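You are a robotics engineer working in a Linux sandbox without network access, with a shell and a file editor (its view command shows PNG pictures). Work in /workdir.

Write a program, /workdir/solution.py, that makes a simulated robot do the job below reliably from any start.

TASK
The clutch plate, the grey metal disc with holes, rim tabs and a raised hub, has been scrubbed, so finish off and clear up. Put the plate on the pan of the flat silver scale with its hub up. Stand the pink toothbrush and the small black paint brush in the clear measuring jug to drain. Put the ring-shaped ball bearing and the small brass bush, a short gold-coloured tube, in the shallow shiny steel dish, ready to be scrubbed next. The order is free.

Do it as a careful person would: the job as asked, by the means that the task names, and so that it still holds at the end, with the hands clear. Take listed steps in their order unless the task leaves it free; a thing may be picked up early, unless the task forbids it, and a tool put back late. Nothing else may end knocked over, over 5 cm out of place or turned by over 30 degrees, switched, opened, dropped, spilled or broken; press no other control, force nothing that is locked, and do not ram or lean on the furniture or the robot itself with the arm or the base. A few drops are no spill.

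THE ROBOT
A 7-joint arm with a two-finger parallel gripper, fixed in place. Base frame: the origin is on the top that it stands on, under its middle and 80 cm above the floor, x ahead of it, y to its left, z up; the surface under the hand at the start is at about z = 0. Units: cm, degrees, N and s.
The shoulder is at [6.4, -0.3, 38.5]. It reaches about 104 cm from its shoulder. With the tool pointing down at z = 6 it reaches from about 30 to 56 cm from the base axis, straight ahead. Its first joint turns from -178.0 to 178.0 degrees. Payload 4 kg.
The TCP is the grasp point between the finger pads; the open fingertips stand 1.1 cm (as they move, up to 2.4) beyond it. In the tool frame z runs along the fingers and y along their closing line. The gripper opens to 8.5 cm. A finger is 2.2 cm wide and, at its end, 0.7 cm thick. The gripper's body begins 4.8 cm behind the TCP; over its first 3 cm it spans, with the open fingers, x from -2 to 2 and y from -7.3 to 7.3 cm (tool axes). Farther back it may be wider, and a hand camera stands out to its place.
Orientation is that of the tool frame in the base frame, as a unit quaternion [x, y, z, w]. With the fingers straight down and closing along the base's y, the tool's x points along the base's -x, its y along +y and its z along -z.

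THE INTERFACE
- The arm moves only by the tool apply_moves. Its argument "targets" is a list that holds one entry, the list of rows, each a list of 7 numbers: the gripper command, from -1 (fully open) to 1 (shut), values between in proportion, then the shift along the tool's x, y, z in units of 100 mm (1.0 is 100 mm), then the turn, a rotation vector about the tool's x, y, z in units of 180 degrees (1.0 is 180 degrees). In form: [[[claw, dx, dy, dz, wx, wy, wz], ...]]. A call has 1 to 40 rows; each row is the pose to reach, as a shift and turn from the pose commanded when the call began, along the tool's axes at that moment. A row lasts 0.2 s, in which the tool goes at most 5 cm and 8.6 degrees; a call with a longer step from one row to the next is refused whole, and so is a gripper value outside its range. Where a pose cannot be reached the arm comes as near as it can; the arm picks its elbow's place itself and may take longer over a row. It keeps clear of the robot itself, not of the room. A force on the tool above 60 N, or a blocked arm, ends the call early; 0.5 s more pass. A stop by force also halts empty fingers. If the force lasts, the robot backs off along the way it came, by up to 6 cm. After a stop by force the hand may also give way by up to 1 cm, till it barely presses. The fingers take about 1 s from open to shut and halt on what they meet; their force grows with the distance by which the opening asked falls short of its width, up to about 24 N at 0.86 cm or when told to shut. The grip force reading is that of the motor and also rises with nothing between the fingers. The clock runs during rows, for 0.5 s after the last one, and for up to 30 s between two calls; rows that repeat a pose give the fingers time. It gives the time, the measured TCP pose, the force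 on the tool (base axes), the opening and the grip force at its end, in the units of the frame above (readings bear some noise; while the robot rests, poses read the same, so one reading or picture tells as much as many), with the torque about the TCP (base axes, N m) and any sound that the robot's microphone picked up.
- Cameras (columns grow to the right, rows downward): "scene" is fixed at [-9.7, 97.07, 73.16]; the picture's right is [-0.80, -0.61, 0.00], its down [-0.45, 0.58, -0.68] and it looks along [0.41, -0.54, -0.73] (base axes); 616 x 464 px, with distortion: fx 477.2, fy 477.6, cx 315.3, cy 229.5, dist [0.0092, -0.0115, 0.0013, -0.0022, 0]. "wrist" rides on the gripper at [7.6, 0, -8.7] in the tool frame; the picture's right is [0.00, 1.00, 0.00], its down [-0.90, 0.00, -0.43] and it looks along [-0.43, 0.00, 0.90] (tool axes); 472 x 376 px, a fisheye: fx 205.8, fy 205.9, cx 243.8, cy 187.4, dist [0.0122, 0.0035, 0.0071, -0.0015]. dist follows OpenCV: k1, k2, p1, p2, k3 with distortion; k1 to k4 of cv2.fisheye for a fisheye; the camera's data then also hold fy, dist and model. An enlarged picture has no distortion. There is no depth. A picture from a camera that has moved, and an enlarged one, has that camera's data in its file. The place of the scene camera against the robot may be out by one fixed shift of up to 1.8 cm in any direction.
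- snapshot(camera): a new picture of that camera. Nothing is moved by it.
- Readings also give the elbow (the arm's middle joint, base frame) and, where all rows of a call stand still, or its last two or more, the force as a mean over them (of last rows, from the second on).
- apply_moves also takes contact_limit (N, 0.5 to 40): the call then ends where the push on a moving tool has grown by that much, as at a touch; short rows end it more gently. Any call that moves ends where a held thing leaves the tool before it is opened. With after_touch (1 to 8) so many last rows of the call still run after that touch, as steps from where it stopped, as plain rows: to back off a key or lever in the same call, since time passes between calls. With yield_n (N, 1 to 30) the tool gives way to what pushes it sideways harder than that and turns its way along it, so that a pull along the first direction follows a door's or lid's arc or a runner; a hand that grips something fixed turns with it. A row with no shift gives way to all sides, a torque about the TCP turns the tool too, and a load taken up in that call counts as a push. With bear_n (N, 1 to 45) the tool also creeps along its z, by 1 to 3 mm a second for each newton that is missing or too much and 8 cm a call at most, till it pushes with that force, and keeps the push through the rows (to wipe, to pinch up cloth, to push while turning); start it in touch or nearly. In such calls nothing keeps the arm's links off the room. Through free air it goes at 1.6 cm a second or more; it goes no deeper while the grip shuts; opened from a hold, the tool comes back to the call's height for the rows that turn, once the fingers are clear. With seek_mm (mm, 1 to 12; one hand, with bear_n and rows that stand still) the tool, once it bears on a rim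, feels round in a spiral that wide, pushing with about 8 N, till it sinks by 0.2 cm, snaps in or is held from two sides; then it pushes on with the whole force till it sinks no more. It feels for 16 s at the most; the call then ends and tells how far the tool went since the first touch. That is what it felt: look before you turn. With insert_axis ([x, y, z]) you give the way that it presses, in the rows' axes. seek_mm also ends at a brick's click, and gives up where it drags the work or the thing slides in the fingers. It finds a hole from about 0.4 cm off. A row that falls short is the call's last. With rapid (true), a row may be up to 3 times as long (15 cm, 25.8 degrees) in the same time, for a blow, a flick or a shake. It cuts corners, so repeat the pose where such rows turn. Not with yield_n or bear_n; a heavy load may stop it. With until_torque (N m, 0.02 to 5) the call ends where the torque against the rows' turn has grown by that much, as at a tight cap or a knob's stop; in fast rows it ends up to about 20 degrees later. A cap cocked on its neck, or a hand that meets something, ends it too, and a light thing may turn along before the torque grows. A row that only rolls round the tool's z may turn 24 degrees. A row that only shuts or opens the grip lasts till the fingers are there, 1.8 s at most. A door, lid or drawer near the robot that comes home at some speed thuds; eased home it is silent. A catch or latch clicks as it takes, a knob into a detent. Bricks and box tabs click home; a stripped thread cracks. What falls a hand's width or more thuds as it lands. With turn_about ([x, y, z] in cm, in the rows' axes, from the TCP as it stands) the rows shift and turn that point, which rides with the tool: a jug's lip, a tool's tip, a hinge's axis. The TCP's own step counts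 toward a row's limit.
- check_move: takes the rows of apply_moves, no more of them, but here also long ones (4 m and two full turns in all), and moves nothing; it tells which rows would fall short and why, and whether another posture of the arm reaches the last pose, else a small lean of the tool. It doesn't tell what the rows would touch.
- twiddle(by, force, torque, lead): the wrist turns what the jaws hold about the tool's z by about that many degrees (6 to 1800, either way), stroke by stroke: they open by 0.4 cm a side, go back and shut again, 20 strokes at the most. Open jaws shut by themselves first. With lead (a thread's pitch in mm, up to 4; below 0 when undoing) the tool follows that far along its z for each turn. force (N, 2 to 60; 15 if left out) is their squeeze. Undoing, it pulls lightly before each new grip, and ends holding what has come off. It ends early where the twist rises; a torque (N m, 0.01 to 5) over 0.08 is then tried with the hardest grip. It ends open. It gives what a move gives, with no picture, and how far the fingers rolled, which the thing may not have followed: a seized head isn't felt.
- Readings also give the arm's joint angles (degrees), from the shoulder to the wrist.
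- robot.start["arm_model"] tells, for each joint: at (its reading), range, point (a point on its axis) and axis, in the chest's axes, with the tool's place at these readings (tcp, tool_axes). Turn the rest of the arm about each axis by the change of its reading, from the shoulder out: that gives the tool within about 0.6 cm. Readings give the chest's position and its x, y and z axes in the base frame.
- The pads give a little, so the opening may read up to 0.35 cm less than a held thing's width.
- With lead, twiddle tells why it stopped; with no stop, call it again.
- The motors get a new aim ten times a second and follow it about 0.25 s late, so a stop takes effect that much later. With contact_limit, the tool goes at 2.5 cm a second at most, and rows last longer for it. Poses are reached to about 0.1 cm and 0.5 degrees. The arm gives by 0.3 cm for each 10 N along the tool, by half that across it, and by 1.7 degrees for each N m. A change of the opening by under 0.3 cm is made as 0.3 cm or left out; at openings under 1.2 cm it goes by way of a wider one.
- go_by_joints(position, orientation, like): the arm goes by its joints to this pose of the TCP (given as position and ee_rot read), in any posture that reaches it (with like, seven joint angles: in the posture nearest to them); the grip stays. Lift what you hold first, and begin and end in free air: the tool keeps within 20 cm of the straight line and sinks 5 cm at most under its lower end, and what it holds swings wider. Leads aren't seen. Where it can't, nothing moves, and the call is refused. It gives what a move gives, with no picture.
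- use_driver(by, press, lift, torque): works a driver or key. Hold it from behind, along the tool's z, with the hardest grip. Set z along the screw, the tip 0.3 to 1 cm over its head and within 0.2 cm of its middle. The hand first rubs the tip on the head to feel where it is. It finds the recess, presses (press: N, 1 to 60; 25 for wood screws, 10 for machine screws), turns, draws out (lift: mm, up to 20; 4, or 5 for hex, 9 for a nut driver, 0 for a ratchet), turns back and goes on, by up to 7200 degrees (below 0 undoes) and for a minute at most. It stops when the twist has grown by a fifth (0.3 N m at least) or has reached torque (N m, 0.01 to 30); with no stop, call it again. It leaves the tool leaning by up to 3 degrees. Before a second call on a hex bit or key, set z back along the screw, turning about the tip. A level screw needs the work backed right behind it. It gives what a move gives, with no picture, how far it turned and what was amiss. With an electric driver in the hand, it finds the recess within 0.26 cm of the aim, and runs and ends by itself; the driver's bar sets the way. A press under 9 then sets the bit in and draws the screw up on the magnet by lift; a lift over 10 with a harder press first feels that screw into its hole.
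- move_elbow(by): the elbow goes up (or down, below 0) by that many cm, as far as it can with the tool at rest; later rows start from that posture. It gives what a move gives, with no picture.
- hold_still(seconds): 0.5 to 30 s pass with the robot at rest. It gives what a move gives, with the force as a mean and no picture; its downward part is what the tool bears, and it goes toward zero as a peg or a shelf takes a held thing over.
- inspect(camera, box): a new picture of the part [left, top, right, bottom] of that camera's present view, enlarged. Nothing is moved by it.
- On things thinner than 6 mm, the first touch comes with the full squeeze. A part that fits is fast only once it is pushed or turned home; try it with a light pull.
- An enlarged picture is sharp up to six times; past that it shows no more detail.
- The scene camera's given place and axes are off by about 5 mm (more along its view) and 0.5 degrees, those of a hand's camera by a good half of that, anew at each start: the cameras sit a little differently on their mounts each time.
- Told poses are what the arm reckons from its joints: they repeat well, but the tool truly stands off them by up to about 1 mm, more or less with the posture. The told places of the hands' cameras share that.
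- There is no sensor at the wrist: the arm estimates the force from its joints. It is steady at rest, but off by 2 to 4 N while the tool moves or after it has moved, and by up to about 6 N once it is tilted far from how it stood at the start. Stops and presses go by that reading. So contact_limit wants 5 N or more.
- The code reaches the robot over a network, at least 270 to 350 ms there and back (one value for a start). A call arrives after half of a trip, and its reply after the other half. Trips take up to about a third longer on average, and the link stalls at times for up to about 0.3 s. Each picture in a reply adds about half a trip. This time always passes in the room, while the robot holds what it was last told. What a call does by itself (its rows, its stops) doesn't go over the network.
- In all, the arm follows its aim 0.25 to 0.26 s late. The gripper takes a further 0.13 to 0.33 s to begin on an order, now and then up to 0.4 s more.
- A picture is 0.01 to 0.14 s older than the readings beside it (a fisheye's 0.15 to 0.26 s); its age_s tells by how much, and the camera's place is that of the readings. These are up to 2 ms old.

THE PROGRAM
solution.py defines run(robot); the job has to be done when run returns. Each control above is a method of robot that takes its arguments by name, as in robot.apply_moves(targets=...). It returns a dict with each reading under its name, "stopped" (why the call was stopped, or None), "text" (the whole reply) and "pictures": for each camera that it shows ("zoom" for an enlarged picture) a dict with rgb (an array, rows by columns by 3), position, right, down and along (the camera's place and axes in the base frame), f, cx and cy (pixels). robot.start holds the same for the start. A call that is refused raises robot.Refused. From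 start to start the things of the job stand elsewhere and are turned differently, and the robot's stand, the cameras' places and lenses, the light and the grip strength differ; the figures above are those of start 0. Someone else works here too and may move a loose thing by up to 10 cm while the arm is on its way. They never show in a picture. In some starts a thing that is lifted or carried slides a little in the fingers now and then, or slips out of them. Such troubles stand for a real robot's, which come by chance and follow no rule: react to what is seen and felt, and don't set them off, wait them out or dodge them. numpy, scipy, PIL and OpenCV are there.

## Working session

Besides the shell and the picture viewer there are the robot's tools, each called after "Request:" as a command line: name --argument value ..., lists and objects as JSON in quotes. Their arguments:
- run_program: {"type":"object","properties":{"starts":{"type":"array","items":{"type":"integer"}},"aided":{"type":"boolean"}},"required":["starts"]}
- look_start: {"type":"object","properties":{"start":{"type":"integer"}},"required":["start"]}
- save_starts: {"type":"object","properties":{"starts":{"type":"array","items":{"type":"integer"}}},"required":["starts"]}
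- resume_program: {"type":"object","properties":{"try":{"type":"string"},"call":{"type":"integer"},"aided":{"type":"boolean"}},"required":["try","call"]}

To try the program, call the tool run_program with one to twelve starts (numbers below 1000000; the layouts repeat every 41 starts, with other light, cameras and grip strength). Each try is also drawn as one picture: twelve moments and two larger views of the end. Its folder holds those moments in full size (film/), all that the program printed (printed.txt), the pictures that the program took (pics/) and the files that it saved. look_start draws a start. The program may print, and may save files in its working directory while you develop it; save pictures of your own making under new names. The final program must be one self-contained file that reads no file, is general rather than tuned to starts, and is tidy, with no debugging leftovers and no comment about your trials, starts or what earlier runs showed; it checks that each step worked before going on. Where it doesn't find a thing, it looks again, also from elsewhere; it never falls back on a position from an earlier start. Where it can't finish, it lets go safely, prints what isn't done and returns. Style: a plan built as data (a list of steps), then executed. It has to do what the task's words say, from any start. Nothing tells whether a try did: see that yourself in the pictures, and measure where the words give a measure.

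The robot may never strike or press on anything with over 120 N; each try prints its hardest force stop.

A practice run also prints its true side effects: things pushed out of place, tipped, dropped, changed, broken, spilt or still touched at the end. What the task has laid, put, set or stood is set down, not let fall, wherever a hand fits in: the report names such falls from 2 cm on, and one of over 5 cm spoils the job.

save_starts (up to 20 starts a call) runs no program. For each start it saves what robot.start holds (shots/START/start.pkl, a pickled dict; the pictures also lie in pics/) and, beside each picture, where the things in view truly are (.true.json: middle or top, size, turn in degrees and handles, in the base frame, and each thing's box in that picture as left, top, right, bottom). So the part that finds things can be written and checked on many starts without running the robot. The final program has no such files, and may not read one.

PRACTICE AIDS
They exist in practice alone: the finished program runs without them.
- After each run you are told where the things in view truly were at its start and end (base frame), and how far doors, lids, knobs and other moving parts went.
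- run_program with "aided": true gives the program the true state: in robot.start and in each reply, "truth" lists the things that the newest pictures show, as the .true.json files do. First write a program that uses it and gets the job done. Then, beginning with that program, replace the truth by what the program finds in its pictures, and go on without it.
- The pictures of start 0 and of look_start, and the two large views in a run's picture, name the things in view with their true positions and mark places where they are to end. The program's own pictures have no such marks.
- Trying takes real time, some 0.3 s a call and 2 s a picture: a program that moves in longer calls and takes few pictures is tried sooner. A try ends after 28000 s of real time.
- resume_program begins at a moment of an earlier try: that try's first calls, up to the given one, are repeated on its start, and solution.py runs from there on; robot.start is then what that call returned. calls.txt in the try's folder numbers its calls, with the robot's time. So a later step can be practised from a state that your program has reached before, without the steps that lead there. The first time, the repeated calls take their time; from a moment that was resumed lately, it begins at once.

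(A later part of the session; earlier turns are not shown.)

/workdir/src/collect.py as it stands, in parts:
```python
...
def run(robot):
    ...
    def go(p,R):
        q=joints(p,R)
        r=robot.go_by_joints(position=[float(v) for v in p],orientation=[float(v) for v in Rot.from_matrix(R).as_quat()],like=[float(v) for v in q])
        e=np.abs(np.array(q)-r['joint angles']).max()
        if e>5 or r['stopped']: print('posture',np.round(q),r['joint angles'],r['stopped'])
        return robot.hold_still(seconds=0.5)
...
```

View /workdir/my/a.png

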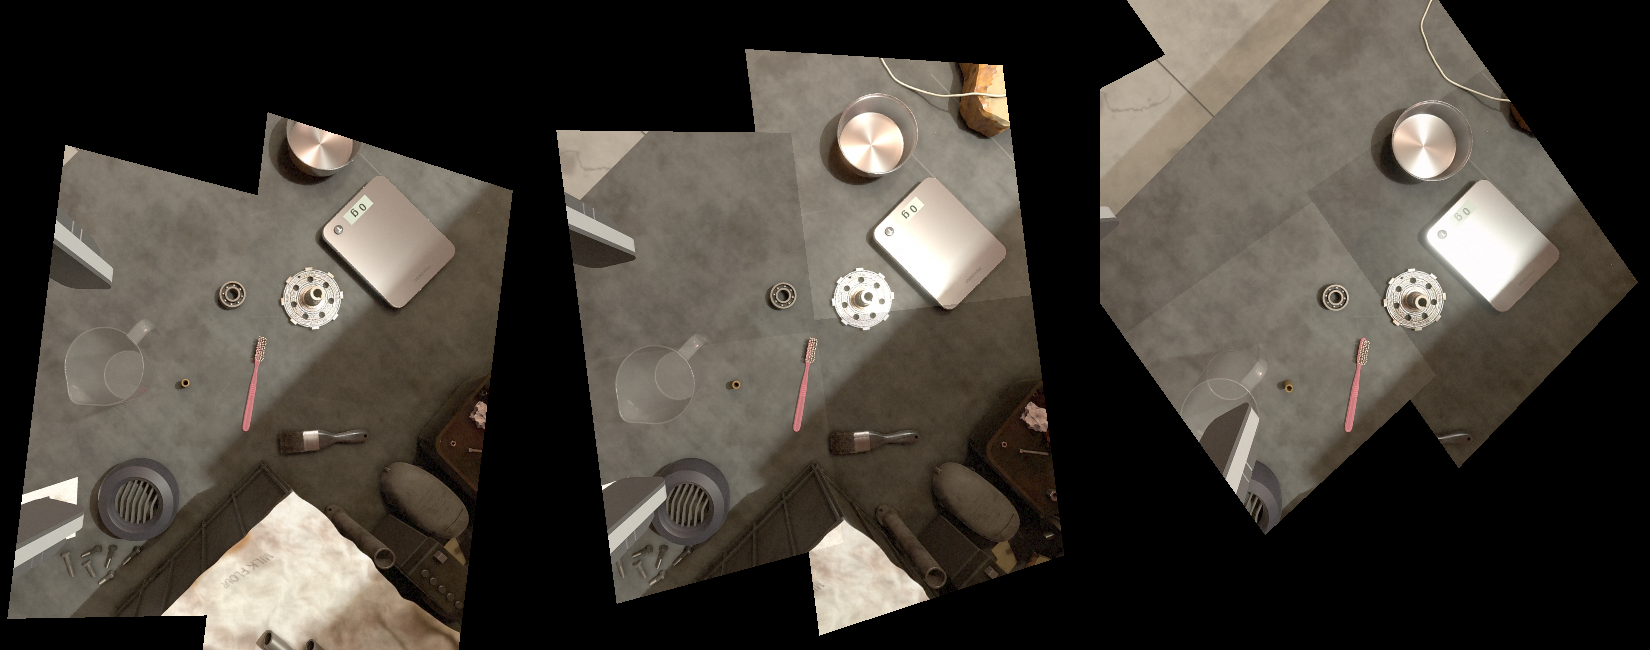

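View /workdir/my/b.png

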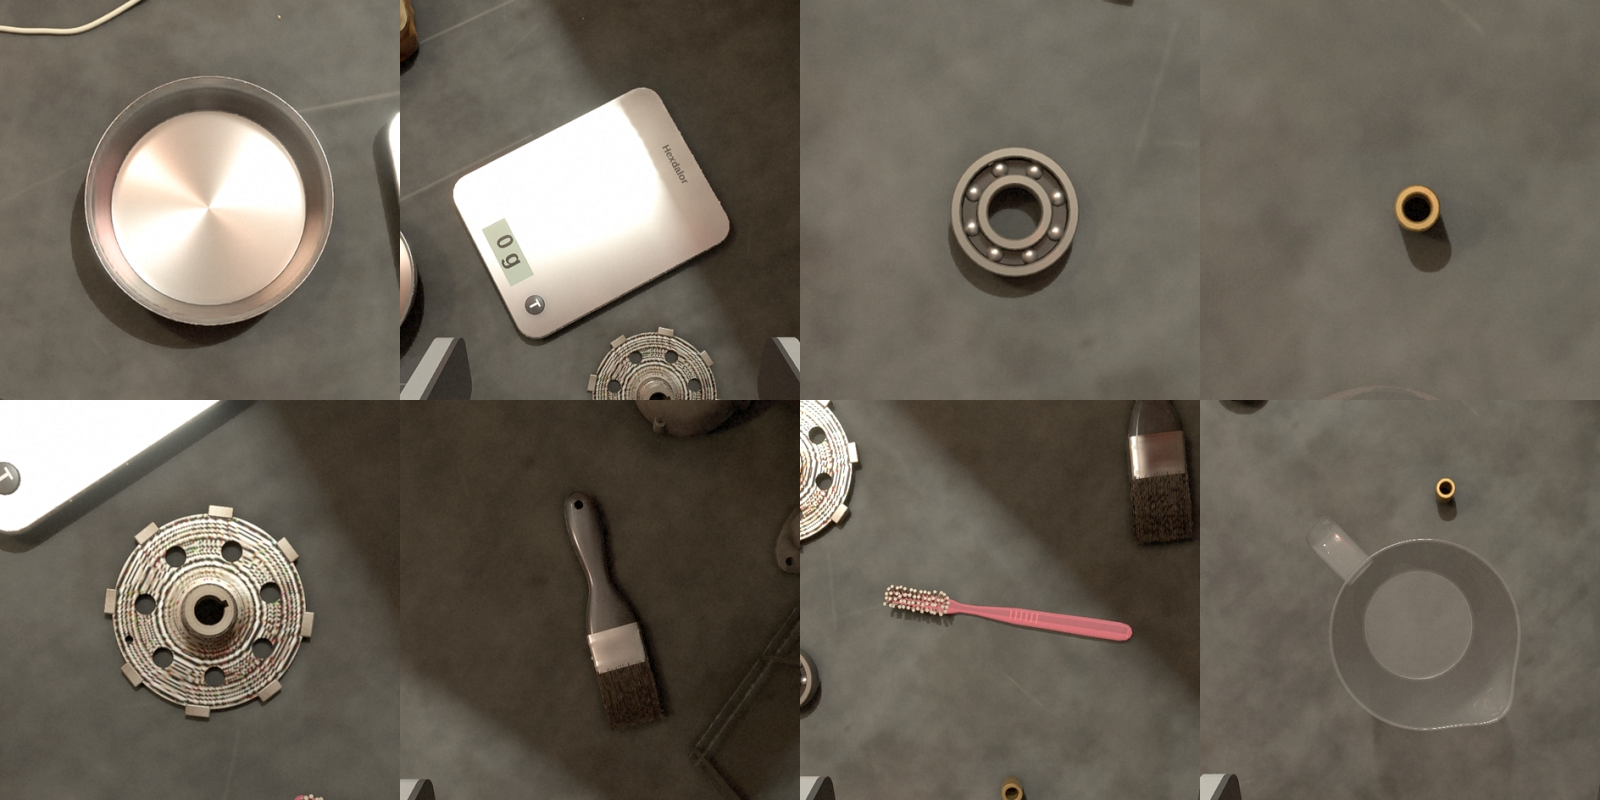

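```bash
cd /workdir; sed -i "s/if e>5 or r\['stopped'\]/if e>45 or r['stopped']/" src/collect.py; cp src/collect.py solution.py
```

```text
(no output)
```

Request:
run_program --starts '[0,3,5,6,7,8,9,11,22,26,34,35]' --aided true

```text
start 0: the program crashed; ended at 32 s after 31 calls; force stops 0; side effects: none; picture: runs/008_start0/film.png
truly, at the start (base frame, cm): clutch plate middle [41.8, 48.1, 1.7], turned 5.0 degrees; parts scale pan top [44.8, 65.0, 1.8], turned -90.0 degrees; toothbrush middle [44.1, 26.9, 0.7], turned 125.0 degrees; measuring jug middle [24.6, 17.2, 7.3], turned 99.0 degrees; oil brush middle [63.3, 50.1, 0.7], turned -107.0 degrees; ball bearing middle [21.6, 46.1, 0.8], turned 139.0 degrees; bolt dish middle [16.6, 68.3, 2.1], turned -81.0 degrees; brass bush middle [32.4, 50.4, 1.1], turned -110.0 degrees; parts scale tare button middle [34.4, 59.5, 1.9], slid to -0.0 (shut 0.0, open 0.2)
truly, at the end (base frame, cm): clutch plate middle [41.8, 48.1, 1.7], turned 5.0 degrees; parts scale pan top [44.8, 65.0, 1.8], turned -90.0 degrees; toothbrush middle [44.1, 26.9, 0.7], turned 125.0 degrees; measuring jug middle [24.6, 17.2, 7.3], turned 99.0 degrees; oil brush middle [63.3, 50.1, 0.7], turned -107.0 degrees; ball bearing middle [21.6, 46.1, 0.8], turned 139.0 degrees; bolt dish middle [16.6, 68.3, 2.1], turned -81.0 degrees; brass bush middle [32.4, 50.4, 1.1], turned -110.0 degrees
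truly, parts that move: parts scale tare button slides from 0 (shut) to 2 (open) mm: -0 at the start, -0 to -0 on the way, -0 at the end
Traceback (most recent call last):
  File "solution.py", line 44, in run
    r=go(cam-R@CAM,R)
  File "solution.py", line 31, in go
    r=robot.go_by_joints(position=[float(v) for v in p],orientation=[float(v) for v in Rot.from_matrix(R).as_quat()],like=[float(v) for v in q])
Refused: it found no way there; nothing moved

start 3: the program crashed; ended at 33 s after 31 calls; force stops 0; side effects: none; picture: runs/008_start3/film.png
truly, at the start (base frame, cm): clutch plate middle [37.8, 36.2, 1.7], turned 131.0 degrees; parts scale pan top [44.8, 55.0, 1.8], turned -90.0 degrees; toothbrush middle [44.1, 16.9, 0.7], turned 125.0 degrees; measuring jug middle [29.0, 1.5, 7.3], turned -90.0 degrees; oil brush middle [58.1, 30.1, 0.7], turned -110.0 degrees; ball bearing middle [23.6, 17.7, 0.8], turned 171.0 degrees; bolt dish middle [18.4, 63.5, 2.1], turned -83.0 degrees; brass bush middle [18.1, 33.1, 1.1], turned 168.0 degrees; parts scale tare button middle [34.4, 49.5, 1.9], slid to -0.0 (shut 0.0, open 0.2)
truly, at the end (base frame, cm): clutch plate middle [37.8, 36.2, 1.7], turned 131.0 degrees; parts scale pan top [44.8, 55.0, 1.8], turned -90.0 degrees; toothbrush middle [44.1, 16.9, 0.7], turned 125.0 degrees; measuring jug middle [29.0, 1.5, 7.3], turned -90.0 degrees; oil brush middle [58.1, 30.1, 0.7], turned -110.0 degrees; ball bearing middle [23.6, 17.7, 0.8], turned 171.0 degrees; bolt dish middle [18.4, 63.5, 2.1], turned -83.0 degrees; brass bush middle [18.1, 33.1, 1.1], turned 168.0 degrees
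truly, parts that move: parts scale tare button slides from 0 (shut) to 2 (open) mm: -0 at the start, -0 to -0 on the way, -0 at the end
Traceback (most recent call last):
  File "solution.py", line 44, in run
    r=go(cam-R@CAM,R)
  File "solution.py", line 31, in go
    r=robot.go_by_joints(position=[float(v) for v in p],orientation=[float(v) for v in Rot.from_matrix(R).as_quat()],like=[float(v) for v in q])
Refused: it found no way there; nothing moved

start 5: the program crashed; ended at 77 s after 71 calls; force stops 0; side effects: none; picture: runs/008_start5/film.png
truly, at the start (base frame, cm): clutch plate middle [19.2, -68.4, 1.7], turned -154.0 degrees; parts scale pan top [24.9, -88.2, 1.8], turned 135.0 degrees; toothbrush middle [-1.5, -60.8, 0.7], turned -10.0 degrees; measuring jug middle [0.8, -36.9, 7.3], turned -47.0 degrees; oil brush middle [1.9, -81.0, 0.7], turned -129.0 degrees; ball bearing middle [29.6, -61.2, 0.8], turned 64.0 degrees; bolt dish middle [47.6, -77.1, 2.1], turned -51.0 degrees; brass bush middle [14.1, -45.6, 1.1], turned -100.0 degrees; fan cowl middle [-24.0, -38.2, 2.3], turned 165.0 degrees
truly, at the end (base frame, cm): clutch plate middle [19.2, -68.4, 1.7], turned -154.0 degrees; parts scale pan top [24.9, -88.2, 1.8], turned 135.0 degrees; toothbrush middle [-1.5, -60.8, 0.7], turned -10.0 degrees; measuring jug middle [0.8, -36.9, 7.3], turned -47.0 degrees; oil brush middle [1.9, -81.0, 0.7], turned -129.0 degrees; ball bearing middle [29.6, -61.2, 0.8], turned 64.0 degrees; bolt dish middle [47.6, -77.1, 2.1], turned -51.0 degrees; brass bush middle [14.1, -45.6, 1.1], turned -100.0 degrees; fan cowl middle [-24.0, -38.2, 2.3], turned 165.0 degrees; exhaust stub middle [-28.4, -77.7, 7.5], turned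 135.0 degrees
truly, parts that move: parts scale tare button slides from 0 (shut) to 2 (open) mm: -0 at the start, -0 to -0 on the way, -0 at the end
Traceback (most recent call last):
  File "solution.py", line 55, in run
    r=go(cam-R@CAM,R)
  File "solution.py", line 31, in go
    r=robot.go_by_joints(position=[float(v) for v in p],orientation=[float(v) for v in Rot.from_matrix(R).as_quat()],like=[float(v) for v in q])
Refused: it found no way there; nothing moved

start 6: the program crashed; ended at 0 s after 1 calls; force stops 0; side effects: none; picture: runs/008_start6/film.png
truly, at the start (base frame, cm): clutch plate middle [42.9, 51.8, 1.7], turned 154.0 degrees; parts scale pan top [44.8, 70.0, 1.8], turned -90.0 degrees; toothbrush middle [44.1, 31.9, 0.7], turned 125.0 degrees; measuring jug middle [29.0, 16.5, 7.3], turned -90.0 degrees; oil brush middle [62.2, 33.2, 0.7], turned -96.0 degrees; ball bearing middle [28.0, 37.0, 0.8], turned 82.0 degrees; bolt dish middle [23.5, 60.6, 2.1], turned 90.0 degrees; brass bush middle [20.9, 47.9, 1.1], turned -25.0 degrees
truly, at the end (base frame, cm): clutch plate middle [42.9, 51.8, 1.7], turned 154.0 degrees; parts scale pan top [44.8, 70.0, 1.8], turned -90.0 degrees; toothbrush middle [44.1, 31.9, 0.7], turned 125.0 degrees; measuring jug middle [29.0, 16.5, 7.3], turned -90.0 degrees; oil brush middle [62.2, 33.2, 0.7], turned -96.0 degrees; ball bearing middle [28.0, 37.0, 0.8], turned 82.0 degrees; bolt dish middle [23.5, 60.6, 2.1], turned 90.0 degrees; brass bush middle [20.9, 47.9, 1.1], turned -25.0 degrees
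Traceback (most recent call last):
  File "solution.py", line 44, in run
    r=go(cam-R@CAM,R)
  File "solution.py", line 31, in go
    r=robot.go_by_joints(position=[float(v) for v in p],orientation=[float(v) for v in Rot.from_matrix(R).as_quat()],like=[float(v) for v in q])
Refused: it found no way there; nothing moved

start 7: the program crashed; ended at 48 s after 43 calls; force stops 0; side effects: none; picture: runs/008_start7/film.png
truly, at the start (base frame, cm): clutch plate middle [62.1, -36.1, 1.7], turned 113.0 degrees; parts scale pan top [80.0, -44.8, 1.8], turned 180.0 degrees; toothbrush middle [41.9, -44.1, 0.7], turned 35.0 degrees; measuring jug middle [26.5, -29.0, 7.3], turned 180.0 degrees; oil brush middle [49.6, -61.0, 0.7], turned -66.0 degrees; ball bearing middle [65.0, -17.9, 0.8], turned 142.0 degrees; bolt dish middle [86.3, -16.3, 2.1], turned -65.0 degrees; brass bush middle [23.6, -18.9, 1.1], turned 127.0 degrees
truly, at the end (base frame, cm): clutch plate middle [62.1, -36.1, 1.7], turned 113.0 degrees; parts scale pan top [80.0, -44.8, 1.8], turned 180.0 degrees; toothbrush middle [41.9, -44.1, 0.7], turned 35.0 degrees; measuring jug middle [26.5, -29.0, 7.3], turned 180.0 degrees; oil brush middle [49.6, -61.0, 0.7], turned -66.0 degrees; ball bearing middle [65.0, -17.9, 0.8], turned 142.0 degrees; bolt dish middle [86.3, -16.3, 2.1], turned -65.0 degrees; brass bush middle [23.6, -18.9, 1.1], turned 127.0 degrees
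posture [-70.   1.   0.  95.  -0.  69.  -0.] [-24.6, -0.4, 46.6, 95.8, 0.0, 69.6, 1.0] None
posture [-84.   1.   0.  95.  -0.  69.  -0.] [-31.6, -0.9, 53.0, 96.1, 0.8, 69.3, 0.1] None
Traceback (most recent call last):
  File "solution.py", line 55, in run
    r=go(cam-R@CAM,R)
  File "solution.py", line 31, in go
    r=robot.go_by_joints(position=[float(v) for v in p],orientation=[float(v) for v in Rot.from_matrix(R).as_quat()],like=[float(v) for v in q])
Refused: it found no way there; nothing moved

start 8: the program crashed; ended at 42 s after 37 calls; force stops 0; side effects: none; picture: runs/008_start8/film.png
truly, at the start (base frame, cm): clutch plate middle [45.9, 40.2, 1.7], turned -20.0 degrees; parts scale pan top [44.8, 60.0, 1.8], turned -90.0 degrees; toothbrush middle [44.1, 21.9, 0.7], turned 125.0 degrees; measuring jug middle [29.0, 6.5, 7.3], turned -90.0 degrees; oil brush middle [62.6, 32.7, 0.7], turned 98.0 degrees; ball bearing middle [27.4, 46.2, 0.8], turned -54.0 degrees; bolt dish middle [21.2, 67.1, 2.1], turned -78.0 degrees; brass bush middle [16.4, 41.9, 1.1], turned -24.0 degrees; fan cowl middle [43.9, -10.0, 2.3], turned -60.0 degrees; 14 mm T wrench middle [82.7, 2.1, 21.1], turned -90.0 degrees
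truly, at the end (base frame, cm): clutch plate middle [45.9, 40.2, 1.7], turned -20.0 degrees; parts scale pan top [44.8, 60.0, 1.8], turned -90.0 degrees; toothbrush middle [44.1, 21.9, 0.7], turned 125.0 degrees; measuring jug middle [29.0, 6.5, 7.3], turned -90.0 degrees; oil brush middle [62.6, 32.7, 0.7], turned 98.0 degrees; ball bearing middle [27.4, 46.2, 0.8], turned -54.0 degrees; bolt dish middle [21.2, 67.1, 2.1], turned -78.0 degrees; brass bush middle [16.4, 41.9, 1.1], turned -24.0 degrees
Traceback (most recent call last):
  File "solution.py", line 44, in run
    r=go(cam-R@CAM,R)
  File "solution.py", line 31, in go
    r=robot.go_by_joints(position=[float(v) for v in p],orientation=[float(v) for v in Rot.from_matrix(R).as_quat()],like=[float(v) for v in q])
Refused: it found no way there; nothing moved

start 9: the program ran to its end; ended at 86 s after 74 calls; force stops 0; side effects: none; picture: runs/008_start9/film.png
truly, at the start (base frame, cm): clutch plate middle [54.0, 13.3, 1.7], turned -27.0 degrees; parts scale pan top [81.2, 17.8, 1.8], turned -135.0 degrees; toothbrush middle [53.7, -8.6, 0.7], turned 80.0 degrees; measuring jug middle [32.2, -8.8, 7.3], turned -135.0 degrees; oil brush middle [82.7, -6.2, 0.7], turned -118.0 degrees; ball bearing middle [35.4, 6.6, 0.8], turned -57.0 degrees; bolt dish middle [61.7, 34.4, 2.1], turned 74.0 degrees; brass bush middle [45.3, 2.0, 1.1], turned -141.0 degrees; fan cowl middle [31.1, -31.1, 2.3], turned -105.0 degrees; 14 mm T wrench middle [67.0, -49.9, 21.1], turned -135.0 degrees
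truly, at the end (base frame, cm): clutch plate middle [54.0, 13.3, 1.7], turned -27.0 degrees; parts scale pan top [81.2, 17.8, 1.8], turned -135.0 degrees; toothbrush middle [53.7, -8.6, 0.7], turned 80.0 degrees; measuring jug middle [32.2, -8.8, 7.3], turned -135.0 degrees; oil brush middle [82.7, -6.2, 0.7], turned -118.0 degrees; ball bearing middle [35.4, 6.6, 0.8], turned -57.0 degrees; bolt dish middle [61.7, 34.4, 2.1], turned 74.0 degrees; brass bush middle [45.3, 2.0, 1.1], turned -141.0 degrees; fan cowl middle [31.1, -31.1, 2.3], turned -105.0 degrees
truly, parts that move: parts scale tare button slides from 0 (shut) to 2 (open) mm: -0 at the start, -0 to -0 on the way, -0 at the end

start 11: the program ran to its end; ended at 87 s after 74 calls; force stops 0; side effects: none; picture: runs/008_start11/film.png
truly, at the start (base frame, cm): clutch plate middle [53.7, 15.1, 1.7], turned -61.0 degrees; parts scale pan top [88.2, 24.9, 1.8], turned -135.0 degrees; toothbrush middle [60.8, -1.5, 0.7], turned 80.0 degrees; measuring jug middle [32.7, -2.2, 7.3], turned -142.0 degrees; oil brush middle [88.0, -6.9, 0.7], turned 51.0 degrees; ball bearing middle [57.8, 31.8, 0.8], turned 38.0 degrees; bolt dish middle [74.0, 48.2, 2.1], turned 108.0 degrees; brass bush middle [59.7, 24.5, 1.1], turned -38.0 degrees; fan cowl middle [38.2, -24.0, 2.3], turned -105.0 degrees; exhaust stub middle [77.7, -28.3, 7.5], turned -135.0 degrees
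truly, at the end (base frame, cm): clutch plate middle [53.7, 15.1, 1.7], turned -61.0 degrees; parts scale pan top [88.2, 24.9, 1.8], turned -135.0 degrees; toothbrush middle [60.8, -1.5, 0.7], turned 80.0 degrees; measuring jug middle [32.7, -2.2, 7.3], turned -142.0 degrees; oil brush middle [88.0, -6.9, 0.7], turned 51.0 degrees; ball bearing middle [57.8, 31.8, 0.8], turned 38.0 degrees; bolt dish middle [74.0, 48.2, 2.1], turned 108.0 degrees; brass bush middle [59.7, 24.5, 1.1], turned -38.0 degrees; parts scale tare button middle [77.0, 28.4, 1.9], slid to -0.0 (shut 0.0, open 0.2); parts scale middle [87.0, 26.2, 0.9], turned -135.0 degrees; charging cable middle [89.9, 63.9, 1.9]; taped parcel middle [96.7, 58.0, 2.5], turned -135.0 degrees
truly, parts that move: parts scale tare button slides from 0 (shut) to 2 (open) mm: -0 at the start, -0 to -0 on the way, -0 at the end

start 22: the program crashed; ended at 0 s after 1 calls; force stops 0; side effects: none; picture: runs/008_start22/film.png
truly, at the start (base frame, cm): clutch plate middle [45.8, 40.5, 1.7], turned -132.0 degrees; parts scale pan top [44.8, 60.0, 1.8], turned -90.0 degrees; toothbrush middle [44.1, 21.9, 0.7], turned 125.0 degrees; measuring jug middle [29.0, 6.5, 7.3], turned -90.0 degrees; oil brush middle [63.6, 24.8, 0.7], turned 85.0 degrees; ball bearing middle [16.9, 39.7, 0.8], turned -107.0 degrees; bolt dish middle [17.9, 60.3, 2.1], turned -77.0 degrees; brass bush middle [30.3, 25.1, 1.1], turned 124.0 degrees
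truly, at the end (base frame, cm): clutch plate middle [45.8, 40.5, 1.7], turned -132.0 degrees; parts scale pan top [44.8, 60.0, 1.8], turned -90.0 degrees; toothbrush middle [44.1, 21.9, 0.7], turned 125.0 degrees; measuring jug middle [29.0, 6.5, 7.3], turned -90.0 degrees; oil brush middle [63.6, 24.8, 0.7], turned 85.0 degrees; ball bearing middle [16.9, 39.7, 0.8], turned -107.0 degrees; bolt dish middle [17.9, 60.3, 2.1], turned -77.0 degrees; brass bush middle [30.3, 25.1, 1.1], turned 124.0 degrees
Traceback (most recent call last):
  File "solution.py", line 44, in run
    r=go(cam-R@CAM,R)
  File "solution.py", line 31, in go
    r=robot.go_by_joints(position=[float(v) for v in p],orientation=[float(v) for v in Rot.from_matrix(R).as_quat()],like=[float(v) for v in q])
Refused: it found no way there; nothing moved

start 26: the program ran to its end; ended at 84 s after 74 calls; force stops 0; side effects: none; picture: runs/008_start26/film.png
truly, at the start (base frame, cm): clutch plate middle [68.5, 3.9, 1.7], turned 106.0 degrees; parts scale pan top [81.2, 17.8, 1.8], turned -135.0 degrees; toothbrush middle [53.7, -8.6, 0.7], turned 80.0 degrees; measuring jug middle [32.2, -8.8, 7.3], turned -135.0 degrees; oil brush middle [66.4, -19.4, 0.7], turned 83.0 degrees; ball bearing middle [59.5, 19.0, 0.8], turned 135.0 degrees; bolt dish middle [69.1, 41.5, 2.1], turned 141.0 degrees; brass bush middle [38.0, 10.0, 1.1], turned -83.0 degrees; parts scale tare button middle [69.9, 21.3, 1.9], slid to -0.0 (shut 0.0, open 0.2)
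truly, at the end (base frame, cm): clutch plate middle [68.5, 3.9, 1.7], turned 106.0 degrees; parts scale pan top [81.2, 17.8, 1.8], turned -135.0 degrees; toothbrush middle [53.7, -8.6, 0.7], turned 80.0 degrees; measuring jug middle [32.2, -8.8, 7.3], turned -135.0 degrees; oil brush middle [66.4, -19.4, 0.7], turned 83.0 degrees; ball bearing middle [59.5, 19.0, 0.8], turned 135.0 degrees; bolt dish middle [69.1, 41.5, 2.1], turned 141.0 degrees; brass bush middle [38.0, 10.0, 1.1], turned -83.0 degrees; parts scale tare button middle [69.9, 21.3, 1.9], slid to -0.0 (shut 0.0, open 0.2); parts scale middle [79.9, 19.1, 0.9], turned -135.0 degrees; charging cable middle [82.9, 56.8, 1.9]; taped parcel middle [89.6, 51.0, 2.5], turned -135.0 degrees
truly, parts that move: parts scale tare button slides from 0 (shut) to 2 (open) mm: -0 at the start, -0 to -0 on the way, -0 at the end

start 34: the program ran to its end; ended at 92 s after 74 calls; force stops 0; side effects: none; picture: runs/008_start34/film.png
truly, at the start (base frame, cm): clutch plate middle [75.2, 10.2, 1.7], turned 62.0 degrees; parts scale pan top [88.2, 24.9, 1.8], turned -135.0 degrees; toothbrush middle [60.8, -1.5, 0.7], turned 80.0 degrees; measuring jug middle [39.3, -1.7, 7.3], turned -135.0 degrees; oil brush middle [81.4, -8.1, 0.7], turned -168.0 degrees; ball bearing middle [52.1, 7.6, 0.8], turned 123.0 degrees; bolt dish middle [60.4, 21.6, 2.1], turned 133.0 degrees; brass bush middle [41.9, 14.0, 1.1], turned 130.0 degrees
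truly, at the end (base frame, cm): clutch plate middle [75.2, 10.2, 1.7], turned 62.0 degrees; parts scale pan top [88.2, 24.9, 1.8], turned -135.0 degrees; toothbrush middle [60.8, -1.5, 0.7], turned 80.0 degrees; measuring jug middle [39.3, -1.7, 7.3], turned -135.0 degrees; oil brush middle [81.4, -8.1, 0.7], turned -168.0 degrees; ball bearing middle [52.1, 7.6, 0.8], turned 123.0 degrees; bolt dish middle [60.4, 21.6, 2.1], turned 133.0 degrees; brass bush middle [41.9, 14.0, 1.1], turned 130.0 degrees; parts scale tare button middle [77.0, 28.4, 1.9], slid to -0.0 (shut 0.0, open 0.2); parts scale middle [87.0, 26.2, 0.9], turned -135.0 degrees
truly, parts that move: parts scale tare button slides from 0 (shut) to 2 (open) mm: -0 at the start, -0 to -0 on the way, -0 at the end

start 35: the program ran to its end; ended at 81 s after 74 calls; force stops 0; side effects: none; picture: runs/008_start35/film.png
truly, at the start (base frame, cm): clutch plate middle [71.6, 13.2, 1.7], turned 49.0 degrees; parts scale pan top [88.2, 24.9, 1.8], turned -135.0 degrees; toothbrush middle [60.8, -1.5, 0.7], turned 80.0 degrees; measuring jug middle [45.4, 4.1, 7.3], turned -134.0 degrees; oil brush middle [89.0, 4.3, 0.7], turned -149.0 degrees; ball bearing middle [61.4, 22.6, 0.8], turned -102.0 degrees; bolt dish middle [69.1, 45.8, 2.1], turned 2.0 degrees; brass bush middle [38.3, 9.4, 1.1], turned -6.0 degrees
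truly, at the end (base frame, cm): clutch plate middle [71.6, 13.2, 1.7], turned 49.0 degrees; parts scale pan top [88.2, 24.9, 1.8], turned -135.0 degrees; toothbrush middle [60.8, -1.5, 0.7], turned 80.0 degrees; measuring jug middle [45.4, 4.1, 7.3], turned -134.0 degrees; oil brush middle [89.0, 4.3, 0.7], turned -149.0 degrees; ball bearing middle [61.4, 22.6, 0.8], turned -102.0 degrees; bolt dish middle [69.1, 45.8, 2.1], turned 2.0 degrees; brass bush middle [38.3, 9.4, 1.1], turned -6.0 degrees; fan cowl middle [38.2, -24.0, 2.3], turned -105.0 degrees
truly, parts that move: parts scale tare button slides from 0 (shut) to 2 (open) mm: -0 at the start, -0 to -0 on the way, -0 at the end
```

```bash
cd /workdir; cat > src/collect.py <<'E'
import numpy as np, pickle, time, cv2
from scipy.spatial.transform import Rotation as Rot
SH=np.array([6.0,0,38.5]); CAM=np.array([7.6,0,-8.7])
def fish(c,P):
    P=np.asarray(P,float)-c['position']
    x,y,z=P@c['right'],P@c['down'],P@c['along']
    r=np.hypot(x,y); th=np.arctan2(r,z); k=c['dist']
    td=th*(1+k[0]*th**2+k[1]*th**4+k[2]*th**6+k[3]*th**8); s=td/np.maximum(r,1e-9)
    return np.array([c['cx']+c['f']*x*s,c['cy']+c['fy']*y*s]).T
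def ori(yaw,tilt):
    a,t=np.radians(yaw),np.radians(tilt)
    d=np.array([np.cos(a),np.sin(a),0]); Z=np.array([0,0,1.])
    z=-np.cos(t)*Z+np.sin(t)*d; x=np.cos(t)*d+np.sin(t)*Z
    return np.column_stack([x,np.cross(z,x),z])
def polar(p,R):
    v=p[:2]-SH[:2]; az=np.arctan2(v[1],v[0]); L=Rot.from_euler('z',-az).as_matrix()@R
    ax=np.cross([0,0,-1],L[:,2]); s=np.linalg.norm(ax); sw=ax*np.arctan2(s,-L[2,2])/max(s,1e-9)
    x=Rot.from_rotvec(-sw).apply(L[:,0])
    return np.array([az,np.linalg.norm(v),p[2],sw[0],sw[1],np.arctan2(x[1],x[0])])
def unpolar(c):
    R=(Rot.from_euler('z',c[0])*Rot.from_rotvec([c[3],c[4],0])).as_matrix()@ori(np.degrees(c[5]),0)
    return np.array([SH[0]+c[1]*np.cos(c[0]),c[1]*np.sin(c[0]),c[2]]),R
def run(robot):
    truth={t['name']:t for t in robot.start['truth']}
    sc=robot.start['pictures']['scene']
    aim=sc['position']-sc['along']*sc['position'][2]/sc['along'][2]-SH
    az0=np.degrees(np.arctan2(aim[1],aim[0]))
    st=[robot.start]; f=open('log.txt','w')
    def go(p,R):
        r=st[0]; p0=np.array(r['position']); R0=Rot.from_quat(r['ee_rot']).as_matrix()
        a,b=polar(p0,R0),polar(p,R)
        for n in range(2,80):
            ps=[unpolar(a+(b-a)*t) for t in np.linspace(0,1,n+1)]
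            if max(max(np.linalg.norm(u[0]-v[0])/4.5,Rot.from_matrix(u[1].T@v[1]).magnitude()/np.radians(8)) for u,v in zip(ps,ps[1:]))<1: break
        rows=[[-1.,*map(float,R0.T@(q-p0)/10),*map(float,Rot.from_matrix(R0.T@Q).as_rotvec()/np.pi)] for q,Q in ps[1:]]
        rows+=[rows[-1]]*2
        c=robot.check_move(targets=[rows])
        if 'every row' not in c['text']: print(c['text'],file=f)
        r=robot.apply_moves(targets=[rows]); 
        print(np.round(p),n,np.round(np.array(r['position'])-p,2),r['joint angles'],r['stopped'],r['clock'],file=f)
        if abs(r['joint angles'][2])>25:
            r=robot.move_elbow(by=15); print('  elbow',r['joint angles'],r['text'][:80].replace('\n',' '),r['clock'],file=f)
        st[0]=r; f.flush()
        return r
    data={'survey':[],'close':[],'scene':sc}
    def note(z):
        for t in z['truth']: truth[t['name']]=t
        return z['pictures']['zoom']
    order=np.arange(-3,4)*13.
    if robot.start['joint angles'][0]>az0: order=order[::-1]
    for da in order:
        az=np.clip(az0,-72,46)+da; a=np.radians(az); R=ori(az,13)
        cam=np.array([6+52*np.cos(a),52*np.sin(a),56])
        r=go(cam-R@CAM,R)
        tiles=[note(robot.inspect(camera='wrist',box=b)) for b in ([124,20,249,135],[239,20,364,135],[124,125,249,250],[239,125,364,250])]
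        data['survey'].append(dict(tiles=tiles,p=r['position'],q=r['ee_rot'],gap=r['finger_gap']))
    names=['measuring jug','toothbrush','oil brush','clutch plate','brass bush','ball bearing','parts scale pan','bolt dish']
    if order[0]<0: names=names[::-1]
    for n in names:
        if n not in truth: print('no',n); continue
        t=truth[n]; P=np.array(t.get('centre',t.get('top'))); v=P[:2]-SH[:2]; rr=np.linalg.norm(v); az=np.degrees(np.arctan2(v[1],v[0]))
        H=46 if 'jug' in n else 40
        rho=np.clip(rr+3,36,76); tilt=max(0,14+np.degrees(np.arctan2(rr-rho,H)))
        R=ori(az,tilt); cam=np.r_[SH[:2]+v/rr*rho,H]
        r=go(cam-R@CAM,R)
        c=robot.snapshot(camera='wrist')['pictures']['wrist']
        half={'brass bush':7,'ball bearing':8,'clutch plate':11,'bolt dish':12,'parts scale pan':17}.get(n,14)
        ring=np.array([[P[0]+half*np.cos(b),P[1]+half*np.sin(b),P[2]] for b in np.arange(0,6.28,.4)])
        uv=fish(c,ring); box=[int(max(0,uv[:,0].min())),int(max(0,uv[:,1].min())),int(min(471,uv[:,0].max())),int(min(375,uv[:,1].max()))]
        data['close'].append(dict(name=n,tiles=[note(robot.inspect(camera='wrist',box=box))],p=r['position'],q=r['ee_rot'],gap=r['finger_gap'],truth=truth[n],box=box))
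    data['truth']=truth
    pickle.dump(data,open('data.pkl','wb'))
E
cp src/collect.py solution.py
```

```text
(no output)
```

Request:
run_program --starts '[0,5,6,7,22]' --aided true

```text
start 0: the program ran to its end; ended at 69 s after 76 calls; force stops 0; side effects: none; picture: runs/009_start0/film.png
truly, at the start (base frame, cm): clutch plate middle [41.8, 48.1, 1.7], turned 5.0 degrees; parts scale pan top [44.8, 65.0, 1.8], turned -90.0 degrees; toothbrush middle [44.1, 26.9, 0.7], turned 125.0 degrees; measuring jug middle [24.6, 17.2, 7.3], turned 99.0 degrees; oil brush middle [63.3, 50.1, 0.7], turned -107.0 degrees; ball bearing middle [21.6, 46.1, 0.8], turned 139.0 degrees; bolt dish middle [16.6, 68.3, 2.1], turned -81.0 degrees; brass bush middle [32.4, 50.4, 1.1], turned -110.0 degrees; parts scale tare button middle [34.4, 59.5, 1.9], slid to -0.0 (shut 0.0, open 0.2)
truly, at the end (base frame, cm): clutch plate middle [41.8, 48.1, 1.7], turned 5.0 degrees; parts scale pan top [44.8, 65.0, 1.8], turned -90.0 degrees; toothbrush middle [44.1, 26.9, 0.7], turned 125.0 degrees; measuring jug middle [24.6, 17.2, 7.3], turned 99.0 degrees; oil brush middle [63.3, 50.1, 0.7], turned -107.0 degrees; ball bearing middle [21.6, 46.1, 0.8], turned 139.0 degrees; bolt dish middle [16.6, 68.3, 2.1], turned -81.0 degrees; brass bush middle [32.4, 50.4, 1.1], turned -110.0 degrees
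truly, parts that move: parts scale tare button slides from 0 (shut) to 2 (open) mm: -0 at the start, -0 to -0 on the way, -0 at the end

start 5: the program ran to its end; ended at 66 s after 77 calls; force stops 0; side effects: none; picture: runs/009_start5/film.png
truly, at the start (base frame, cm): clutch plate middle [19.2, -68.4, 1.7], turned -154.0 degrees; parts scale pan top [24.9, -88.2, 1.8], turned 135.0 degrees; toothbrush middle [-1.5, -60.8, 0.7], turned -10.0 degrees; measuring jug middle [0.8, -36.9, 7.3], turned -47.0 degrees; oil brush middle [1.9, -81.0, 0.7], turned -129.0 degrees; ball bearing middle [29.6, -61.2, 0.8], turned 64.0 degrees; bolt dish middle [47.6, -77.1, 2.1], turned -51.0 degrees; brass bush middle [14.1, -45.6, 1.1], turned -100.0 degrees; fan cowl middle [-24.0, -38.2, 2.3], turned 165.0 degrees
truly, at the end (base frame, cm): clutch plate middle [19.2, -68.4, 1.7], turned -154.0 degrees; parts scale pan top [24.9, -88.2, 1.8], turned 135.0 degrees; toothbrush middle [-1.5, -60.8, 0.7], turned -10.0 degrees; measuring jug middle [0.8, -36.9, 7.3], turned -47.0 degrees; oil brush middle [1.9, -81.0, 0.7], turned -129.0 degrees; ball bearing middle [29.6, -61.2, 0.8], turned 64.0 degrees; bolt dish middle [47.6, -77.1, 2.1], turned -51.0 degrees; brass bush middle [14.1, -45.6, 1.1], turned -100.0 degrees; fan cowl middle [-24.0, -38.2, 2.3], turned 165.0 degrees
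truly, parts that move: parts scale tare button slides from 0 (shut) to 2 (open) mm: -0 at the start, -0 to -0 on the way, -0 at the end

start 6: the program ran to its end; ended at 67 s after 79 calls; force stops 0; side effects: none; picture: runs/009_start6/film.png
truly, at the start (base frame, cm): clutch plate middle [42.9, 51.8, 1.7], turned 154.0 degrees; parts scale pan top [44.8, 70.0, 1.8], turned -90.0 degrees; toothbrush middle [44.1, 31.9, 0.7], turned 125.0 degrees; measuring jug middle [29.0, 16.5, 7.3], turned -90.0 degrees; oil brush middle [62.2, 33.2, 0.7], turned -96.0 degrees; ball bearing middle [28.0, 37.0, 0.8], turned 82.0 degrees; bolt dish middle [23.5, 60.6, 2.1], turned 90.0 degrees; brass bush middle [20.9, 47.9, 1.1], turned -25.0 degrees
truly, at the end (base frame, cm): clutch plate middle [42.9, 51.8, 1.7], turned 154.0 degrees; parts scale pan top [44.8, 70.0, 1.8], turned -90.0 degrees; toothbrush middle [44.1, 31.9, 0.7], turned 125.0 degrees; measuring jug middle [29.0, 16.5, 7.3], turned -90.0 degrees; oil brush middle [62.2, 33.2, 0.7], turned -96.0 degrees; ball bearing middle [28.0, 37.0, 0.8], turned 82.0 degrees; bolt dish middle [23.5, 60.6, 2.1], turned 90.0 degrees; brass bush middle [20.9, 47.9, 1.1], turned -25.0 degrees; parts scale tare button middle [34.4, 64.5, 1.9], slid to -0.0 (shut 0.0, open 0.2); parts scale middle [43.0, 70.0, 0.9], turned -90.0 degrees
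truly, parts that move: parts scale tare button slides from 0 (shut) to 2 (open) mm: -0 at the start, -0 to -0 on the way, -0 at the end

start 7: the program ran to its end; ended at 69 s after 80 calls; force stops 0; side effects: none; picture: runs/009_start7/film.png
truly, at the start (base frame, cm): clutch plate middle [62.1, -36.1, 1.7], turned 113.0 degrees; parts scale pan top [80.0, -44.8, 1.8], turned 180.0 degrees; toothbrush middle [41.9, -44.1, 0.7], turned 35.0 degrees; measuring jug middle [26.5, -29.0, 7.3], turned 180.0 degrees; oil brush middle [49.6, -61.0, 0.7], turned -66.0 degrees; ball bearing middle [65.0, -17.9, 0.8], turned 142.0 degrees; bolt dish middle [86.3, -16.3, 2.1], turned -65.0 degrees; brass bush middle [23.6, -18.9, 1.1], turned 127.0 degrees
truly, at the end (base frame, cm): clutch plate middle [62.1, -36.1, 1.7], turned 113.0 degrees; parts scale pan top [80.0, -44.8, 1.8], turned 180.0 degrees; toothbrush middle [41.9, -44.1, 0.7], turned 35.0 degrees; measuring jug middle [26.5, -29.0, 7.3], turned 180.0 degrees; oil brush middle [49.6, -61.0, 0.7], turned -66.0 degrees; ball bearing middle [65.0, -17.9, 0.8], turned 142.0 degrees; bolt dish middle [86.3, -16.3, 2.1], turned -65.0 degrees; brass bush middle [23.6, -18.9, 1.1], turned 127.0 degrees; parts scale tare button middle [74.5, -34.4, 1.9], slid to -0.0 (shut 0.0, open 0.2); parts scale middle [80.0, -43.0, 0.9], turned 180.0 degrees; charging cable middle [108.8, -18.5, 1.9]; taped parcel middle [109.4, -27.4, 2.5], turned 180.0 degrees
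truly, parts that move: parts scale tare button slides from 0 (shut) to 2 (open) mm: -0 at the start, -0 to -0 on the way, -0 at the end

start 22: the program ran to its end; ended at 59 s after 75 calls; force stops 0; side effects: none; picture: runs/009_start22/film.png
truly, at the start (base frame, cm): clutch plate middle [45.8, 40.5, 1.7], turned -132.0 degrees; parts scale pan top [44.8, 60.0, 1.8], turned -90.0 degrees; toothbrush middle [44.1, 21.9, 0.7], turned 125.0 degrees; measuring jug middle [29.0, 6.5, 7.3], turned -90.0 degrees; oil brush middle [63.6, 24.8, 0.7], turned 85.0 degrees; ball bearing middle [16.9, 39.7, 0.8], turned -107.0 degrees; bolt dish middle [17.9, 60.3, 2.1], turned -77.0 degrees; brass bush middle [30.3, 25.1, 1.1], turned 124.0 degrees
truly, at the end (base frame, cm): clutch plate middle [45.8, 40.5, 1.7], turned -132.0 degrees; parts scale pan top [44.8, 60.0, 1.8], turned -90.0 degrees; toothbrush middle [44.1, 21.9, 0.7], turned 125.0 degrees; measuring jug middle [29.0, 6.5, 7.3], turned -90.0 degrees; oil brush middle [63.6, 24.8, 0.7], turned 85.0 degrees; ball bearing middle [16.9, 39.7, 0.8], turned -107.0 degrees; bolt dish middle [17.9, 60.3, 2.1], turned -77.0 degrees; brass bush middle [30.3, 25.1, 1.1], turned 124.0 degrees; parts scale tare button middle [34.4, 54.5, 1.9], slid to -0.0 (shut 0.0, open 0.2); parts scale middle [43.0, 60.0, 0.9], turned -90.0 degrees; charging cable middle [18.4, 88.8, 1.9]; taped parcel middle [27.4, 89.4, 2.5], turned -90.0 degrees
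truly, parts that move: parts scale tare button slides from 0 (shut) to 2 (open) mm: -0 at the start, -0 to -0 on the way, -0 at the end
```

```bash
cd /workdir; for s in 6 7; do cat runs/009_start$s/log.txt | cut -c1-170; done; grep -hv "^\[\|elbow" runs/009*/log.txt | cut -c1-300
```

```text
[10. 46. 46.] 12 [-0.03 -0.02 -0.01] [96.9, 11.3, 15.2, 85.8, -3.8, 70.2, 3.6] None 3.9
[20. 44. 46.] 3 [-0.01  0.06 -0.  ] [90.4, 11.6, 23.5, 85.9, -6.0, 70.5, 5.6] None 8.1
[30. 40. 46.] 3 [-0.03 -0.06  0.03] [80.7, 11.7, 27.8, 86.2, -6.9, 70.6, 6.6] None 12.3
  elbow [80.7, 11.7, 27.8, 86.2, -6.9, 70.6, 6.6] clock: 13.4 position: [29.95, 39.85, 45.85] ee_rot: [0.864, 0.49, 0.098, -0.056] 13.4
[38. 33. 46.] 3 [ 0.   -0.02 -0.  ] [73.8, 12.3, 35.7, 86.4, -9.0, 70.7, 8.1] None 17.6
  elbow [73.7, 12.3, 35.7, 86.4, -9.0, 70.8, 8.2] clock: 18.7 position: [38.35, 33.47, 45.8] ee_rot: [0.916, 0.386, 0.104, -0.044] 18.7
[45. 25. 46.] 3 [0.05 0.04 0.01] [63.7, 12.8, 39.8, 86.3, -10.4, 71.1, 10.1] None 22.9
  elbow [63.7, 12.8, 39.8, 86.3, -10.4, 71.1, 10.1] clock: 24.0 position: [45.08, 25.4, 45.83] ee_rot: [0.952, 0.285, 0.109, -0.032] 24.0
[50. 16. 46.] 3 [-0.06 -0.12  0.01] [55.7, 13.4, 46.8, 86.6, -12.5, 71.5, 11.7] None 28.1
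  elbow [55.8, 13.4, 46.8, 86.6, -12.4, 71.5, 11.7] clock: 29.2 position: [49.67, 15.82, 45.82] ee_rot: [0.979, 0.172, 0.111, -0.02] 29.2
[52.  6. 46.] 3 [-0.05  0.03 -0.03] [45.4, 13.8, 50.4, 87.0, -13.7, 71.3, 12.8] None 33.5
  elbow [27.0, 11.4, 25.5, 86.4, -6.4, 70.1, 5.9] clock: 35.5 position: [52.17, 5.72, 45.8] ee_rot: [0.992, 0.06, 0.115, -0.008] f 35.5
[30. 17. 37.] 7 [0.05 0.05 0.  ] [43.8, -3.0, 8.0, 117.2, 0.5, 61.1, -0.5] None 40.6
[42. 30. 30.] 5 [-0.04  0.   -0.07] [43.9, 21.1, 5.7, 102.0, -3.2, 47.5, 3.2] None 44.2
[60. 32. 30.] 5 [ 0.03 -0.06 -0.  ] [35.3, 40.3, 9.6, 68.3, -7.3, 62.3, 4.9] None 47.7
[41. 49. 30.] 6 [-0.08  0.07  0.12] [55.8, 37.6, 2.5, 73.0, -1.9, 59.3, 1.5] None 51.5
[20. 45. 30.] 6 [-0.   -0.01 -0.04] [70.3, 21.8, -3.0, 100.9, 1.3, 47.8, -1.2] None 55.2
[26. 34. 30.] 3 [0.02 0.04 0.05] [60.1, 13.1, 1.1, 113.6, -0.3, 43.5, 0.5] None 58.3
[41. 63. 29.] 8 [-0.01  0.06 -0.01] [61.6, 47.7, 2.1, 57.7, -2.5, 55.0, 1.7] None 62.5
[23. 58. 30.] 5 [ 0.04  0.   -0.11] [74.0, 37.2, 0.4, 74.2, -0.2, 58.7, 0.2] None 66.1
[52. -3. 46.] 23 [ 0.05 -0.01  0.06] [6.5, 11.4, 13.1, 85.5, -3.5, 70.5, 3.3] None 6.0
[ 51. -13.  46.] 3 [-0.03 -0.   -0.07] [-2.1, 11.5, 18.6, 85.9, -4.8, 70.4, 4.6] None 10.0
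[ 47. -23.  46.] 3 [-0.07  0.09  0.05] [-10.3, 11.0, 24.2, 86.7, -5.7, 69.7, 5.2] None 13.9
[ 40. -31.  46.] 3 [ 0.01 -0.03  0.05] [-19.4, 12.0, 29.7, 85.9, -7.6, 70.9, 7.3] None 17.9
  elbow [-19.4, 12.0, 29.7, 85.9, -7.6, 70.9, 7.3] clock: 19.1 position: [40.35, -31.46, 45.87] ee_rot: [0.927, -0.358, 0.105, 0.04 19.1
[ 32. -38.  46.] 3 [-0.05  0.07 -0.03] [-28.1, 12.3, 35.2, 86.4, -8.9, 70.9, 8.3] None 23.0
  elbow [-28.0, 12.2, 35.2, 86.4, -8.9, 70.9, 8.2] clock: 24.1 position: [32.34, -38.28, 45.79] ee_rot: [0.879, -0.463, 0.099, 0.05 24.1
[ 23. -43.  46.] 3 [-0.03 -0.01  0.03] [-35.1, 12.8, 43.0, 86.8, -10.8, 70.7, 9.8] None 28.1
  elbow [-35.1, 12.8, 42.9, 86.8, -10.8, 70.7, 9.8] clock: 29.2 position: [23.06, -43.31, 45.84] ee_rot: [0.819, -0.562, 0.094, 0.06 29.2
[ 13. -46.  46.] 3 [ 0.   -0.04 -0.04] [-45.1, 13.8, 47.7, 86.5, -12.9, 71.5, 12.3] None 33.2
  elbow [-45.0, 13.8, 47.7, 86.5, -12.8, 71.5, 12.3] clock: 34.3 position: [12.91, -46.07, 45.78] ee_rot: [0.754, -0.647, 0.085, 0.07 34.3
[ 25. -27.  36.] 7 [-0.02  0.04  0.14] [-22.0, -3.1, 32.0, 118.8, 1.8, 53.4, -1.4] None 39.1
  elbow [-22.0, -3.0, 32.1, 118.7, 1.7, 53.4, -1.4] clock: 40.2 position: [24.79, -26.58, 36.21] ee_rot: [0.885, -0.457, 0.082, 0.03 40.2
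[ 40. -42.  30.] 5 [ 0.06 -0.05 -0.11] [-32.3, 31.4, 29.4, 88.3, -19.0, 55.4, 15.5] None 43.7
  elbow [-38.3, 30.3, 19.7, 88.2, -12.6, 54.1, 10.3] clock: 45.1 position: [40.0, -41.82, 30.05] ee_rot: [0.9, -0.428, 0.074, 0.037]  45.1
[ 47. -57.  30.] 4 [-0.04 -0.01  0.  ] [-47.6, 51.4, 19.3, 48.6, -17.0, 69.6, 8.0] None 48.4
[ 60. -34.  30.] 7 [ 0.    0.03 -0.06] [-25.7, 42.7, 14.7, 64.4, -11.2, 64.7, 7.0] None 52.2
[ 25. -21.  31.] 9 [ 0.02  0.03 -0.1 ] [-27.8, 3.4, 21.0, 122.5, -1.8, 54.3, 2.8] None 56.5
[ 62. -17.  30.] 10 [ 0.04 -0.13 -0.11] [-12.0, 35.8, 8.7, 77.0, -6.0, 58.2, 4.2] None 61.0
[ 69. -38.  29.] 6 [ 0.   -0.03  0.02] [-26.4, 44.9, 9.9, 68.8, -11.8, 38.2, 7.9] None 64.6
[ 77. -14.  29.] 6 [ 0.02  0.05 -0.04] [-7.7, 46.7, 8.5, 61.5, -8.5, 49.9, 5.1] None 68.3
```

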